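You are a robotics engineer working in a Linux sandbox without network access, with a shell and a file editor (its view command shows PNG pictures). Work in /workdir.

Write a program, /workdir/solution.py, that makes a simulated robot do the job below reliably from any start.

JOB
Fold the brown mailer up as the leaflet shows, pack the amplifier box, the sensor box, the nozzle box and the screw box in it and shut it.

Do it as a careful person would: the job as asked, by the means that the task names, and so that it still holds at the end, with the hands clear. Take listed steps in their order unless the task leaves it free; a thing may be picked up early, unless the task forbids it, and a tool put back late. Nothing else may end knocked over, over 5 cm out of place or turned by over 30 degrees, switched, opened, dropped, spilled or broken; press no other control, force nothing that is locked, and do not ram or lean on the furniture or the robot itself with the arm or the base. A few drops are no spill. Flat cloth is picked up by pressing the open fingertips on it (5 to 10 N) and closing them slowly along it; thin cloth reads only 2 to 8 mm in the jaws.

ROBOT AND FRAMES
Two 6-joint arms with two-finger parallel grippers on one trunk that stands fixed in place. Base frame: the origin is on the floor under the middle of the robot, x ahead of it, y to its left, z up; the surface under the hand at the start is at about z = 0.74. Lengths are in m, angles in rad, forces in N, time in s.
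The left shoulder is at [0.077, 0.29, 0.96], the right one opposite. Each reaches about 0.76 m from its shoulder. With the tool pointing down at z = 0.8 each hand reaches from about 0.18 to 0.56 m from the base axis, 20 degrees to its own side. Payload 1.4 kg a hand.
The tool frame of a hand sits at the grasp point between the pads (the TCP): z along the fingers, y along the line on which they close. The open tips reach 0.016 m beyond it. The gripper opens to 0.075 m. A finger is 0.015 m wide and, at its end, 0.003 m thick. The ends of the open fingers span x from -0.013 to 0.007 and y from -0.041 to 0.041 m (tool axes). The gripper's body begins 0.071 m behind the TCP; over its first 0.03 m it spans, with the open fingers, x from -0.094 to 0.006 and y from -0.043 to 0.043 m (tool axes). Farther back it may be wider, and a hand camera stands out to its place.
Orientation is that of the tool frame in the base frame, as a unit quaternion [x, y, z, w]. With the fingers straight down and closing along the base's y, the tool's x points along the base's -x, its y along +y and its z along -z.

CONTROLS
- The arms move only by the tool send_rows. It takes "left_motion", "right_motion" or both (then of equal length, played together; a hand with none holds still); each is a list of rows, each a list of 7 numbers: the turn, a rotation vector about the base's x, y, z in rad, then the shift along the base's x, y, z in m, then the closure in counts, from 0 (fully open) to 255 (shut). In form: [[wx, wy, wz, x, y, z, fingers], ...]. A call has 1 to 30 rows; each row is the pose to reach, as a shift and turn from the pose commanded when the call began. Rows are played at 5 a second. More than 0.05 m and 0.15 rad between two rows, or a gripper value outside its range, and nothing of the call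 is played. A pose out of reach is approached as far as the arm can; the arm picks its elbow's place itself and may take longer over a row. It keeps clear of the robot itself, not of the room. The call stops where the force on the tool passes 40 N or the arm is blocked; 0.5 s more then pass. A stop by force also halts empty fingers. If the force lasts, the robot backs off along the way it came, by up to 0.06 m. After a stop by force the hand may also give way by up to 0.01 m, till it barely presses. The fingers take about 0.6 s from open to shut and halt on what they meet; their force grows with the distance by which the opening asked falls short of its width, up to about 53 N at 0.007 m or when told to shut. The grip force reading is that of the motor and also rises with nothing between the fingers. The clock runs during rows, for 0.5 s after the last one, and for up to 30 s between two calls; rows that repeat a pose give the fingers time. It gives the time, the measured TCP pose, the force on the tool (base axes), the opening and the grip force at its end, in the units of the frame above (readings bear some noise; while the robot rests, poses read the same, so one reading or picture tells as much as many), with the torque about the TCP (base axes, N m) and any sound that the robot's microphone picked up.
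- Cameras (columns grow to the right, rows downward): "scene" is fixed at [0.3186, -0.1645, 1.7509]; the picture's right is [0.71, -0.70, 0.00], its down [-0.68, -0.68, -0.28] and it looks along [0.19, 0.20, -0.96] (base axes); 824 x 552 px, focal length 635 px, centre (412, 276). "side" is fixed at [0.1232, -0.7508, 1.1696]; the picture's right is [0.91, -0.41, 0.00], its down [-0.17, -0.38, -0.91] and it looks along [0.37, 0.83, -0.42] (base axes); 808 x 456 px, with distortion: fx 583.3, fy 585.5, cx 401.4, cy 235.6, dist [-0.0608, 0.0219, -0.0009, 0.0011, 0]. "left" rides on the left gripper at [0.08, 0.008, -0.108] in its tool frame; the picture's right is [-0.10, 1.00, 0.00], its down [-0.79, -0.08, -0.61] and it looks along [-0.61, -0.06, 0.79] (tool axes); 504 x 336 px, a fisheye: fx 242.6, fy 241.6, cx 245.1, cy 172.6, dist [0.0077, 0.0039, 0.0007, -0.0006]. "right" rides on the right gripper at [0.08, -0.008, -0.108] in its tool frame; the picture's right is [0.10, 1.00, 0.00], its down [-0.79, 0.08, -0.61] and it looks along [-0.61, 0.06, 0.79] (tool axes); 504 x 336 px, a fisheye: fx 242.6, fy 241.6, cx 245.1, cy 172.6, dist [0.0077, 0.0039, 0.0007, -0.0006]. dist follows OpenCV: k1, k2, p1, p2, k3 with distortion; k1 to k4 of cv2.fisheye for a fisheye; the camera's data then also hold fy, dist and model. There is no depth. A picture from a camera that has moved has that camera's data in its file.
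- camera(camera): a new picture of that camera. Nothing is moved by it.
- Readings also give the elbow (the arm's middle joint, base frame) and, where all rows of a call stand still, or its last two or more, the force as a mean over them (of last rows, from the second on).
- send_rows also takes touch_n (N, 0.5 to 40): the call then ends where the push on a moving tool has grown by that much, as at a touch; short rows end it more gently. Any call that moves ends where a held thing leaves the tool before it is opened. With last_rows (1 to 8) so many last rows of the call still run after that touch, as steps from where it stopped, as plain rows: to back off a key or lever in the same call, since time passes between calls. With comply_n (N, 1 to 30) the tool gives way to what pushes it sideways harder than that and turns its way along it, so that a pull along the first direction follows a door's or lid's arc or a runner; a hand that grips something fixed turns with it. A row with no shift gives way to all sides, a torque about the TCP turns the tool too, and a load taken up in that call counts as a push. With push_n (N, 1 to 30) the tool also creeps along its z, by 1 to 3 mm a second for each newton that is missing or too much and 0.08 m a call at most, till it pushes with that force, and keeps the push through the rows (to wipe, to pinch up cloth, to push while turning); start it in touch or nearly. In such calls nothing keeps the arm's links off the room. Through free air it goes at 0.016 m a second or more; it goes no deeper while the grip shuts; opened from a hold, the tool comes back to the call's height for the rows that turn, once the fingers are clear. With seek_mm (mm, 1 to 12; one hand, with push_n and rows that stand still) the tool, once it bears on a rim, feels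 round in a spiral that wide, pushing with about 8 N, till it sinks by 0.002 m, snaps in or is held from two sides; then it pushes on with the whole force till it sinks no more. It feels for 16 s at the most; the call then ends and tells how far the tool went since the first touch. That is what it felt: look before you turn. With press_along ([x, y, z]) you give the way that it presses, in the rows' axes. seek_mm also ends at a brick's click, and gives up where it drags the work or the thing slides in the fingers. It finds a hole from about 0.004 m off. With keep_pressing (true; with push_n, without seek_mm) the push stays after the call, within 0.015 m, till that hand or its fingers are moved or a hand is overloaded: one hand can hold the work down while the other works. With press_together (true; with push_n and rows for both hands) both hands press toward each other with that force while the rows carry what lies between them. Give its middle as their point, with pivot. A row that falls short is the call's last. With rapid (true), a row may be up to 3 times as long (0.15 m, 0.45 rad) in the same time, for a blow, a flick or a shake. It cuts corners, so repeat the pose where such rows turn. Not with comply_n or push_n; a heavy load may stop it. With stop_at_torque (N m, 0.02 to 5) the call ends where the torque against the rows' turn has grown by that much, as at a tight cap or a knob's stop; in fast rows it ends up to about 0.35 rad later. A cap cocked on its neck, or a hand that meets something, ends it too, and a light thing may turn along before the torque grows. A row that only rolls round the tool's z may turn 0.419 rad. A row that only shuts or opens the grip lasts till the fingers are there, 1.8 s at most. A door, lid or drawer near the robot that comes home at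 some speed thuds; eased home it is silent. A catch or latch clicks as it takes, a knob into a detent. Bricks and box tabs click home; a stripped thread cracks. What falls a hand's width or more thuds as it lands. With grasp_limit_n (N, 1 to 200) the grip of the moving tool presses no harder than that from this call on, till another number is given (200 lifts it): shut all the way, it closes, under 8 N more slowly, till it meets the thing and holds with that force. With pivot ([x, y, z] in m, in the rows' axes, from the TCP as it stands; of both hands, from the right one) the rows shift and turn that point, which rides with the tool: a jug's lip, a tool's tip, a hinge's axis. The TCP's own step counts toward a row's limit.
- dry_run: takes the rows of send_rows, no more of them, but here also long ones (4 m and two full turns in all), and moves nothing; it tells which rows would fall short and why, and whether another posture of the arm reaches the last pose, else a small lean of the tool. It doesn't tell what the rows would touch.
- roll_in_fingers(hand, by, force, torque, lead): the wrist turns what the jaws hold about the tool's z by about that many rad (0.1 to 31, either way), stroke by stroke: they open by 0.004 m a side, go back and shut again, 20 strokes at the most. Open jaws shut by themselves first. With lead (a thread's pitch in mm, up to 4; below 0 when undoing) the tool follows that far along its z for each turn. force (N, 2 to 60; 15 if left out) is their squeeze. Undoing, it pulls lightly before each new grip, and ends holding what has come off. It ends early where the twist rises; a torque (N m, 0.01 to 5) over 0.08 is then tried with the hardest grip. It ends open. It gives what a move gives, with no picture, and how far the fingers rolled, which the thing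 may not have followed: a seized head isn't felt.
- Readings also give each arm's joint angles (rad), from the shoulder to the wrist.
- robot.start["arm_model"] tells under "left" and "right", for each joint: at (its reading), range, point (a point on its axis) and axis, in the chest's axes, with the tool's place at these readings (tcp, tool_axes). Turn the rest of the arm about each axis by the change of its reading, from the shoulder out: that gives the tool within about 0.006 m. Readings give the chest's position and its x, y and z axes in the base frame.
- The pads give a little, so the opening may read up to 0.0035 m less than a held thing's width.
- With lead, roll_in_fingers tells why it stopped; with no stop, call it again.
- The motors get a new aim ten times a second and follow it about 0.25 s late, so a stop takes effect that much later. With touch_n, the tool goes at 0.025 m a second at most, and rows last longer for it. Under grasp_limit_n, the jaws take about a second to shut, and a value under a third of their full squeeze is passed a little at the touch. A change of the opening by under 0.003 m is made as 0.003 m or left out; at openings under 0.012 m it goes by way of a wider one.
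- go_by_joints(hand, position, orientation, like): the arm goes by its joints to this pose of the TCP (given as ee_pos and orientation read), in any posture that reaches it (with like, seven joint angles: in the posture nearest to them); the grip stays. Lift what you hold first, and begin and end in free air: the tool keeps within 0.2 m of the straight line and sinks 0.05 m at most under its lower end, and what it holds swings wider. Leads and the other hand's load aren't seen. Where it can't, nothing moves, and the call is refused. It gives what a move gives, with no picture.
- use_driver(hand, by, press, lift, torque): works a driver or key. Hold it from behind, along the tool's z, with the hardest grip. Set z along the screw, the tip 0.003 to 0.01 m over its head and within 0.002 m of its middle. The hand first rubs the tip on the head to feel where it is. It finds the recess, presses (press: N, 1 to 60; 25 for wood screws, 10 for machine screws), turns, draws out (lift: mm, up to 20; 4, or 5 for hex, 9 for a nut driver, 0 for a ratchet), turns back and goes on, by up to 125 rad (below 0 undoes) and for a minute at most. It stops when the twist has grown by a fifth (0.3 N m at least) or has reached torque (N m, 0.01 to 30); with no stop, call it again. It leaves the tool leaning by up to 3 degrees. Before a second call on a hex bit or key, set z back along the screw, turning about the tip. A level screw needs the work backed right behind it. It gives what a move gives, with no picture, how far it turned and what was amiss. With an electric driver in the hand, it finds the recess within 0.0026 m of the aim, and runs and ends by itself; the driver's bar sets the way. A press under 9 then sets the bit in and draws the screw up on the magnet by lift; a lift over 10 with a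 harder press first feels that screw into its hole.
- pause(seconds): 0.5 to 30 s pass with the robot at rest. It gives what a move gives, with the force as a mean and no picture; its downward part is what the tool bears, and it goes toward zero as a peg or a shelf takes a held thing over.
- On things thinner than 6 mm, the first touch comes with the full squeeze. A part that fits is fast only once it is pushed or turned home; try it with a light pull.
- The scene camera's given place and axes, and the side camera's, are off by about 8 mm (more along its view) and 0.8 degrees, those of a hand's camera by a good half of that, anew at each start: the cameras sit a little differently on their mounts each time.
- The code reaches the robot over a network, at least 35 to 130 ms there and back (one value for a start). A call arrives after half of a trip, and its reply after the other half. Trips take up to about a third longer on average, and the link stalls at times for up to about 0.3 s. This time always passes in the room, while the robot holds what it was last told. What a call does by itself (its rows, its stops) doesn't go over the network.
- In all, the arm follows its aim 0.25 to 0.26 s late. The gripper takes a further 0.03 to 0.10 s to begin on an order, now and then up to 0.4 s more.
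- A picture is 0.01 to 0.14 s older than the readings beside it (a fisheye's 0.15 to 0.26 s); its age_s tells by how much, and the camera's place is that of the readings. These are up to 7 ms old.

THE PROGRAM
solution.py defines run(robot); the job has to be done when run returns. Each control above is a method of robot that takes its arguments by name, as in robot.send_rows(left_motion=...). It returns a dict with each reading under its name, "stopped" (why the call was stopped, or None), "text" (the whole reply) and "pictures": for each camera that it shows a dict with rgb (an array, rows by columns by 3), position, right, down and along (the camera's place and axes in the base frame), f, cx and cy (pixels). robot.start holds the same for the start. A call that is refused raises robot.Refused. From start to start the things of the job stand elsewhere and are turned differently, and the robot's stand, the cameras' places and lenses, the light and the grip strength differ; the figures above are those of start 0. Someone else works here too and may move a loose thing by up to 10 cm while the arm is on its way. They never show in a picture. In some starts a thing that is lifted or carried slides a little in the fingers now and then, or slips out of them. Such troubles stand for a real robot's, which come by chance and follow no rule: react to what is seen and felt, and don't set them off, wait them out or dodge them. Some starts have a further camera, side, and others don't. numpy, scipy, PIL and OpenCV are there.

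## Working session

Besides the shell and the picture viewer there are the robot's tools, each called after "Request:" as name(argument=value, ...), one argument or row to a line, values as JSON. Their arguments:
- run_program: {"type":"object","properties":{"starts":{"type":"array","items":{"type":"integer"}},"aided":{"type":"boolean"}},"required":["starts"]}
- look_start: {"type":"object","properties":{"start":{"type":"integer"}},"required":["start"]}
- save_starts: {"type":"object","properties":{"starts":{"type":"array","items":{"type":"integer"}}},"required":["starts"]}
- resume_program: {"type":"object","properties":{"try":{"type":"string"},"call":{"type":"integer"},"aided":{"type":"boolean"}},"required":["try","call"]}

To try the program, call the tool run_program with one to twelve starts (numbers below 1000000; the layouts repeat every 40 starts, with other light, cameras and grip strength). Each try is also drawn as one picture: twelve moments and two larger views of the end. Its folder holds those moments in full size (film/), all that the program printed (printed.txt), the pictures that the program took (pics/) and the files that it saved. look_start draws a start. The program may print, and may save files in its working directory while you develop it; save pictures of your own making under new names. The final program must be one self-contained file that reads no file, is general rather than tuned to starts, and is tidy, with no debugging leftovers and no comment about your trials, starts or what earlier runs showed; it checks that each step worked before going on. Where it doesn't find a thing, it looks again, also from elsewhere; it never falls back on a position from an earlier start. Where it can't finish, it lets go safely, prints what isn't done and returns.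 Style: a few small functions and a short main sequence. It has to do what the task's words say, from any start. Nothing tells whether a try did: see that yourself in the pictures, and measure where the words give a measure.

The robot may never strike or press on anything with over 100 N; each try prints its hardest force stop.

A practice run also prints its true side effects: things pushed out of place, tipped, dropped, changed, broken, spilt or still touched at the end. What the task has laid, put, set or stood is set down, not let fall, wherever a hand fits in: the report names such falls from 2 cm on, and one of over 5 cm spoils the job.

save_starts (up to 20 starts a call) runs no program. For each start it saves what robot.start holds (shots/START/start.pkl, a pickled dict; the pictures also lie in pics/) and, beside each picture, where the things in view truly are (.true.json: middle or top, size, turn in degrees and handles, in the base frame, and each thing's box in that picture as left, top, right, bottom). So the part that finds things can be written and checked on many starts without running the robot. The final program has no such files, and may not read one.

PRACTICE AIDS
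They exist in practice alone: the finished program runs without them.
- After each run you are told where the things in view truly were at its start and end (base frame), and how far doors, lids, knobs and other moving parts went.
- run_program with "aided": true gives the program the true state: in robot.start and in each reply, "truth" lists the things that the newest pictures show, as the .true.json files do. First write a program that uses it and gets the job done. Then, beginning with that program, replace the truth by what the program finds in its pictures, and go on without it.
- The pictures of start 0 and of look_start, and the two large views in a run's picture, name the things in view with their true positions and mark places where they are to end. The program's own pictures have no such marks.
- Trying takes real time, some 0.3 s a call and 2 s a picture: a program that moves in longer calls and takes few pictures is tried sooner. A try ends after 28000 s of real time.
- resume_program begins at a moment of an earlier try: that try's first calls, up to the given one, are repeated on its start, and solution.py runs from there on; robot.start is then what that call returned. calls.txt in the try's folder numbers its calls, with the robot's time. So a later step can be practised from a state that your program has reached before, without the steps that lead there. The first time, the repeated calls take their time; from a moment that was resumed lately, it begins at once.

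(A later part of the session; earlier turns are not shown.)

Request:
resume_program(
  try="064_start8",
  call=132,
  aided=true,
)

```text
start 8: the program ran to its end; ended at 470 s after 61 calls; force stops 0; side effects: parcel is still touched; parcel right front ear is still touched; picture: runs/067_start8/film.png
truly, at the start (base frame, m): brown mailer middle [0.401, 0.007, 0.741], turned -88.0 degrees; amplifier box middle [0.462, 0.265, 0.749], turned 133.0 degrees; brown mailer inside top [0.405, 0.007, 0.743], turned -88.0 degrees; sensor box middle [0.324, 0.325, 0.749], turned 123.0 degrees; nozzle box middle [0.532, -0.334, 0.749], turned -128.0 degrees; screw box middle [0.513, -0.239, 0.749], turned -66.0 degrees; brown mailer left front ear middle [0.315, 0.118, 0.741], turned to -0.0 degrees (shut 90.0, open 0.0); brown mailer left wall top middle [0.396, 0.162, 0.741], turned to 0.0 degrees (shut 90.0, open 0.0); brown mailer left inner wall middle [0.395, 0.194, 0.741], turned to 0.0 degrees (shut 90.0, open 0.0); brown mailer left outer wall middle [0.397, 0.13, 0.741], turned to -0.0 degrees (shut 90.0, open 0.0); brown mailer front wall middle [0.318, 0.005, 0.741], turned to 0.0 degrees (shut 90.0, open 0.0); brown mailer left back ear middle [0.479, 0.123, 0.741], turned to 0.0 degrees (shut 90.0, open 0.0); brown mailer back wall middle [0.484, 0.01, 0.741], turned to -0.0 degrees (shut 90.0, open 0.0); blue t-shirt middle [0.478, -0.602, 0.73], its own corners (two of the hem, then the upper outer ends) [[0.555, -0.418, 0.722], [0.627, -0.493, 0.722], [0.454, -0.602, 0.733], [0.508, -0.618, 0.729]], the middle of its top edge [0.684, -0.715, 0.732], 29% lying open; brown mailer right front ear middle [0.322, -0.109,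 0.741], turned to -0.0 degrees (shut 90.0, open 0.0); brown mailer left lid wing middle [0.562, 0.115, 0.741], turned to 0.0 degrees (shut 90.0, open 0.0)
truly, at the end (base frame, m): brown mailer middle [0.408, -0.007, 0.741], turned -92.0 degrees; amplifier box middle [0.421, 0.394, 0.749], turned 179.0 degrees; brown mailer inside top [0.412, -0.007, 0.743], turned -92.0 degrees; sensor box middle [0.324, 0.325, 0.749], turned 123.0 degrees; nozzle box middle [0.532, -0.334, 0.749], turned -128.0 degrees; screw box middle [0.415, -0.33, 0.749], turned -1.0 degrees; brown mailer right front ear middle [0.371, -0.11, 0.768], turned to 51.4 degrees (shut 90.0, open 0.0); brown mailer right back ear middle [0.443, -0.098, 0.774], turned to 88.4 degrees (shut 90.0, open 0.0); brown mailer right outer wall middle [0.404, -0.129, 0.742], turned to 0.3 degrees (shut 90.0, open 0.0); brown mailer left front ear middle [0.382, 0.084, 0.768], turned to 90.8 degrees (shut 90.0, open 0.0); brown mailer left back ear middle [0.449, 0.084, 0.774], turned to 86.3 degrees (shut 90.0, open 0.0); brown mailer front wall middle [0.356, -0.005, 0.77], turned to 92.5 degrees (shut 90.0, open 0.0); brown mailer back wall middle [0.469, -0.009, 0.77], turned to 76.5 degrees (shut 90.0, open 0.0); brown mailer right wall top middle [0.403, -0.161, 0.742], turned to 0.0 degrees (shut 90.0, open 0.0); brown mailer left outer wall middle [0.412, 0.116, 0.742], turned to 0.4 degrees (shut 90.0, open 0.0); brown mailer right inner wall middle [0.402, -0.193, 0.742], turned to -0.0 degrees (shut 90.0, open 0.0)
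truly, parts that move: brown mailer left front ear turns from 90 (shut) to 0 (open) degrees: -0 at the start, -41.1 to 152.2 on the way, 90.8 at the end; brown mailer left wall top turns from 90 (shut) to 0 (open) degrees: 0 at the start, -0.2 to 0 on the way, -0.2 at the end; brown mailer left inner wall turns from 90 (shut) to 0 (open) degrees: 0 at the start, 0 to 0.1 on the way, 0.1 at the end; brown mailer left outer wall turns from 90 (shut) to 0 (open) degrees: -0 at the start, -0 to 0.6 on the way, 0.4 at the end; brown mailer front wall turns from 90 (shut) to 0 (open) degrees: 0 at the start, 0 to 96 on the way, 92.5 at the end; brown mailer left back ear turns from 90 (shut) to 0 (open) degrees: 0 at the start, -43.8 to 145 on the way, 86.3 at the end; brown mailer back wall turns from 90 (shut) to 0 (open) degrees: -0 at the start, -0 to 95.4 on the way, 76.5 at the end; brown mailer right front ear turns from 90 (shut) to 0 (open) degrees: -0 at the start, -41.1 to 154 on the way, 51.4 at the end
[161] ears: Lfe=91 F=80 Lbe=86 B=79 Rfe=92? lid=-23 Rbe=88? flap=-1? | ([0.408, -0.007, 0.741], -2.0, 0)
[171] raised: Lfe=91 F=92 Lbe=86 B=92 Rfe=92 lid=-23 Rbe=88? flap=-1? | ([0.407, -0.007, 0.741], -2.0, 0)
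checkpoint raised 171
[175] lifted: Lfe=91 F=92 Lbe=86 B=76 Rfe=92 lid=-23? Rbe=88? flap=-1? | ([0.408, -0.006, 0.741], -2.0, 0)
checkpoint lifted 175
[178] tuck7: Lfe=91 F=92 Lbe=86 B=76 Rfe=92 lid=-23? Rbe=88 flap=-1? | ([0.408, -0.007, 0.741], -2.0, 0)
      right tip [ -9.  -78.8  52.4] goal [  0. -95.  40.] F [-0.9 -0.9  1.1] w 0.0 g 39.2 rot 5.0
[181] tuck9: Lfe=91 F=92 Lbe=86 B=76 Rfe=94 lid=-23? Rbe=88 Rw=20 flap=-1? | ([0.408, -0.007, 0.741], -2.0, 0)
      right tip [-10.6 -57.8  64.6] goal [  0.  -76.6  58.4] F [-0.1 -1.6 -2.3] w 51.7 g 0.1 rot 4.8
[184] tuck11: Lfe=91 F=92 Lbe=86 B=76 Rfe=94 lid=-23? Rbe=88 Rw=20? flap=-1? | ([0.408, -0.007, 0.741], -2.0, 0)
      right tip [ -4.8 -55.1  44.4] goal [  0.  -75.3  39.2] F [-1.4 -1.2  5. ] w 42.0 g 0.0 rot 4.5
[187] tuck13: Lfe=91 F=92 Lbe=86 B=76 Rfe=90 lid=-23? Rbe=88 Rw=20? flap=-1? | ([0.408, -0.007, 0.741], -2.0, 0)
      right tip [  1.4 -61.1  26.5] goal [  0. -84.  23.] F [-1.4 -2.   0.5] w 22.5 g 0.2 rot 4.7
[190] tuck14: Lfe=91 F=92 Lbe=86 B=76 Rfe=72 lid=-23? Rbe=88 Rw=20? flap=-1? | ([0.408, -0.007, 0.741], -2.0, 0)
      right tip [ -0.9 -77.5  19.2] goal [  0.  -91.   20.2] F [ 0.3 -0.6  2.2] w 8.8 g 0.1 rot 2.6
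[193] open: Lfe=91 F=92 Lbe=86 B=76 Rfe=51 lid=-23? Rbe=88 Rw=20? flap=-1? | ([0.408, -0.007, 0.741], -2.0, 0)
      right tip [  1.  -86.5  18.9] goal [  0.  -91.   20.2] F [-1.   1.1  0.1] w 29.8 g 0.1 rot 0.6
```

```bash
cd /workdir && ls && wc -l src/*.py
```

```text
cal0.py
exp.py
geo.py
lib.py
log8.pkl
mk.py
mont.py
pics
planviews.py
runs
shots
side.py
sim.py
solution.py
src
start0
t.py
v
   96 src/a_math.py
  182 src/b_arm.py
  137 src/c_vision.py
  124 src/d_calib.py
   64 src/dev.py
   57 src/e_model.py
  214 src/g_fold.py
   85 src/h_sides.py
  959 total
```

```bash
cd /workdir && cat src/a_math.py src/b_arm.py
```

```text
"""Fold a roll-end mailer with two arms, pack four small boxes in it and shut it.

Poses are 4x4 matrices. A hand's pose is that of the point between its fingertips.
The mailer's frame lies under the middle of its floor: u toward the lid, v to the left, z up.
"""
import cv2
import numpy as np
from scipy.ndimage import map_coordinates
from scipy.optimize import least_squares
from scipy.spatial.transform import Rotation

TABLE = 0.74
CARD = 0.003
TIP = 0.016
MM = 0.001
OPEN, SHUT = 0.075, 0.0
SIDES = {"left": 1, "right": -1}


class Failed(Exception):
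    """A step could not be done."""


# ---------------------------------------------------------------- geometry

def unit(v):
    return np.asarray(v, float) / np.linalg.norm(v)


def turn(w):
    return cv2.Rodrigues(np.asarray(w, float))[0]


def turn_of(R):
    return Rotation.from_matrix(R).as_rotvec()


def pose(R=np.eye(3), p=(0, 0, 0)):
    T = np.eye(4)
    T[:3, :3], T[:3, 3] = R, p
    return T


def inverse(T):
    return pose(T[:3, :3].T, -T[:3, :3].T @ T[:3, 3])


def apply(T, points):
    return np.asarray(points, float) @ T[:3, :3].T + T[:3, 3]


def shifted(T, by):
    return pose(T[:3, :3], T[:3, 3] + by)


def flat(x, y, yaw):
    """The pose of a thing that lies on the table."""
    return pose(turn([0, 0, yaw]), [x, y, TABLE])


def yaw_of(T):
    return np.arctan2(T[1, 0], T[0, 0])


def wrap(angle, period=2 * np.pi):
    return (angle + period / 2) % period - period / 2


def about(point, axis, angle):
    R = turn(unit(axis) * angle)
    return pose(R, point - R @ np.asarray(point, float))


def between(A, B, t):
    R = turn(t * turn_of(B[:3, :3] @ A[:3, :3].T)) @ A[:3, :3]
    return pose(R, A[:3, 3] + t * (B[:3, 3] - A[:3, 3]))


def gap(A, B):
    """Distance and angle between two poses."""
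    return np.linalg.norm(B[:3, 3] - A[:3, 3]), np.linalg.norm(turn_of(B[:3, :3] @ A[:3, :3].T))


def square(R):
    u, _, v = np.linalg.svd(np.asarray(R, float))
    return u @ v


def attitude(yaw=0, lean=0, toward=0):
    """Fingers down with the camera on the robot's side, turned by yaw, then leant so that
    they point toward the given bearing. All in degrees."""
    yaw, lean, toward = np.radians([yaw, lean, toward])
    down = np.diag([-1.0, 1, -1])
    return turn(lean * np.array([np.sin(toward), -np.cos(toward), 0])) @ turn([0, 0, yaw]) @ down


# ---------------------------------------------------------------- arms

JOINTS = [0, 1, 3, 4, 5, 6]
STIFFNESS = np.array([78.0, 75, 65, 11, 11, 10])
SLACK = np.zeros(3)
TO_TIP = pose(p=[0, 0, TIP])


class Arm:
    """One arm: its kinematics, what is known of its errors, and what it was last told."""

    def __init__(self, name, start):
        model, chest = start["arm_model"][name], np.array(start["chest position"])
        self.name, self.side = name, SIDES[name]
        self.home = np.array(model["at"])[JOINTS]
        self.limits = np.array(model["range"])[JOINTS]
        self.points = np.array(model["point"])[JOINTS] + chest
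        self.axes = np.array([unit(model["axis"][j]) for j in JOINTS])
        self.tool = pose(square(np.transpose(model["tool_axes"])), model["tcp"] + chest) @ TO_TIP
        self.offset, self.base = np.zeros(6), np.zeros(3)
        self.friction = np.radians([0.2, 0.78, 0.45, 0.4, 0.45, 0.35])
        self.lead, self.lens = np.zeros(6), None
        self.read(start)
        self.opening = self.width
        self.rebase()

    def read(self, reply):
        n = self.name
        self.reading = pose(Rotation.from_quat(reply[n + "_orientation"]).as_matrix(),
                            reply[n + "_ee_pos"]) @ TO_TIP
        self.joints = np.array(reply[n + "_joint angles"])[JOINTS]
        self.width = reply[n + "_gripper_width"]
        self.force = np.array(reply.get(n + "_mean force", reply[n + "_force"]))

    def rebase(self):
        """Take the place where the arm is for the one it was told to go to."""
        self.aim, self.lead, self.push = self.reading, np.zeros(6), SLACK
        self.goal_joints = self.joints + self.offset
        self.goal = self.true_pose()

    def chain(self, q):
        """The tips' pose, and each joint's axis and a point on it."""
        R, t, axes, points = np.eye(3), np.zeros(3), [], []
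        for axis, point, angle in zip(self.axes, self.points, q - self.home):
            axes.append(R @ axis)
            points.append(R @ point + t)
            r = turn(axis * angle)
            t, R = t + R @ (point - r @ point), R @ r
        return pose(R, t) @ self.tool, np.array(axes), np.array(points)

    def forward(self, q):
        return shifted(self.chain(q)[0], self.base)

    def true_pose(self):
        return self.forward(self.joints + self.offset)

    def solve(self, T, q=None, margin=0.02):
        """Joint angles for a true pose, and by how much they miss it."""
        q = self.goal_joints if q is None else q
        low, high = (self.limits + self.offset[:, None] + [margin, -margin]).T
        for _ in range(40):
            now, axes, points = self.chain(q)
            error = np.r_[T[:3, 3] - self.base - now[:3, 3],
                          0.1 * turn_of(T[:3, :3] @ now[:3, :3].T)]
            if np.linalg.norm(error) < 5e-5:
                break
            J = np.r_[np.cross(axes, now[:3, 3] - points).T, 0.1 * axes.T]
            for _ in range(2):
                step = J.T @ np.linalg.solve(J @ J.T + 2e-5 * np.eye(6), error)
                J = J * ~(((q <= low) & (step < 0)) | ((q >= high) & (step > 0)))
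            new = np.clip(q + step * min(1, 0.4 / (np.abs(step).max() + 1e-9)), low, high)
            if np.abs(new - q).max() < 1e-4:
                break
            q = new
        return q, np.linalg.norm(error)

    def order(self, q, push=SLACK):
        """The pose to command so that the soft joints come to q and the tips push as asked."""
        self.lead = np.clip(self.lead + 3 * (q - self.goal_joints), -self.friction, self.friction)
        self.goal_joints, self.push = q, push
        tips, axes, points = self.chain(q)
        told = q - self.offset + self.lead + np.cross(axes, tips[:3, 3] - points) @ push / STIFFNESS
        return self.chain(np.clip(told, *(self.limits + [0.004, -0.004]).T))[0]


def row_between(start, T, opening):
    shift = (T @ inverse(TO_TIP))[:3, 3] - (start @ inverse(TO_TIP))[:3, 3]
    counts = np.clip(255 * (1 - opening / OPEN), 0, 255)
    return [*map(float, turn_of(T[:3, :3] @ start[:3, :3].T)), *map(float, shift), float(counts)]


class Hands:
    """Moves both arms along paths of true poses."""

    def __init__(self, robot):
        self.robot = robot
        self.left, self.right = (Arm(name, robot.start) for name in SIDES)
        self.both = self.left, self.right
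        self.heard = ""

    def other(self, arm):
        return self.right if arm is self.left else self.left

    def take(self, reply):
        for arm in self.both:
            arm.read(reply)
        self.heard += reply["text"]
        return reply

    def picture(self, name):
        return self.robot.camera(camera=name)["pictures"][name]

    def jump(self, arm, T):
        """Go to a pose by the joints; this also makes the commanded pose known."""
        q, _ = arm.solve(T)
        aim = arm.order(q)
        tcp = aim @ inverse(TO_TIP)
        like = np.insert(q - arm.offset, 2, 0)
        reply = self.take(self.robot.go_by_joints(
            hand=arm.name, position=tcp[:3, 3].tolist(), like=like.tolist(),
            orientation=Rotation.from_matrix(tcp[:3, :3]).as_quat().tolist()))
        arm.aim, arm.goal = aim, T
        return reply

    def move(self, paths, speed=0.12, spin=0.55, **options):
        """paths maps arms to lists of waypoints. A waypoint is a pose, an opening, a push, or a
        tuple of such; what it leaves out stays. The arms pass their waypoints together.
        Returns why they were stopped, if they were."""
        steps = {arm: [] for arm in paths}
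        last = {arm: (arm.goal, arm.opening, arm.push) for arm in paths}
        for i in range(max(map(len, paths.values()))):
            ahead, count = {}, 1
            for arm, path in paths.items():
                ahead[arm] = waypoint(path[i], last[arm]) if i < len(path) else last[arm]
                (A, a, f), (B, b, g) = last[arm], ahead[arm]
                distance, angle = gap(A, B)
                count = max(count, 5 * distance / speed, 5 * angle / spin, abs(b - a) / 0.02,
                            np.linalg.norm(g - f) / 4)
            count = int(np.ceil(count - 1e-6))
            for arm in paths:
                (A, a, f), (B, b, g) = last[arm], ahead[arm]
                steps[arm] += [(between(A, B, t), a + (b - a) * t, f + (g - f) * t)
                               for t in np.arange(1, count + 1) / count]
            last = ahead
        return self.play(steps, **options)

    def play(self, steps, **options):
        rows = {arm: [] for arm in steps}
        previous = {arm: (arm.aim, arm.opening) for arm in steps}
        for i in range(len(next(iter(steps.values())))):
            now = {}
            for arm in steps:
                arm.goal, opening, push = steps[arm][i]
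                now[arm] = arm.order(arm.solve(arm.goal)[0], push), opening
            parts = max(int(np.ceil(max(d / 0.042, a / 0.14, 1e-6)))
                        for d, a in (gap(previous[arm][0], now[arm][0]) for arm in steps))
            for arm in steps:
                rows[arm] += [(between(previous[arm][0], now[arm][0], k / parts), now[arm][1])
                              for k in range(1, parts + 1)]
            previous = now
        for first in range(0, len(next(iter(rows.values()))), 30):
            batch = {arm: rows[arm][first:first + 30] for arm in rows}
            reply = self.take(self.robot.send_rows(**options, **{
                arm.name + "_motion": [row_between(arm.aim, *row) for row in batch[arm]]
                for arm in batch}))
            for arm in batch:
                arm.aim, arm.opening = batch[arm][-1]
            short = [arm for arm in batch if arm.name + " hand out of reach" in reply["text"]]
            for arm in batch if reply["stopped"] else short:
                arm.rebase()
            if reply["stopped"] or short:
                return reply["stopped"] or "out of reach"
        return None


def waypoint(item, last):
    state = list(last)
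    for part in item if isinstance(item, tuple) else (item,):
        state[(1, 2, 0)[np.ndim(part)]] = part
    return tuple(state)
```

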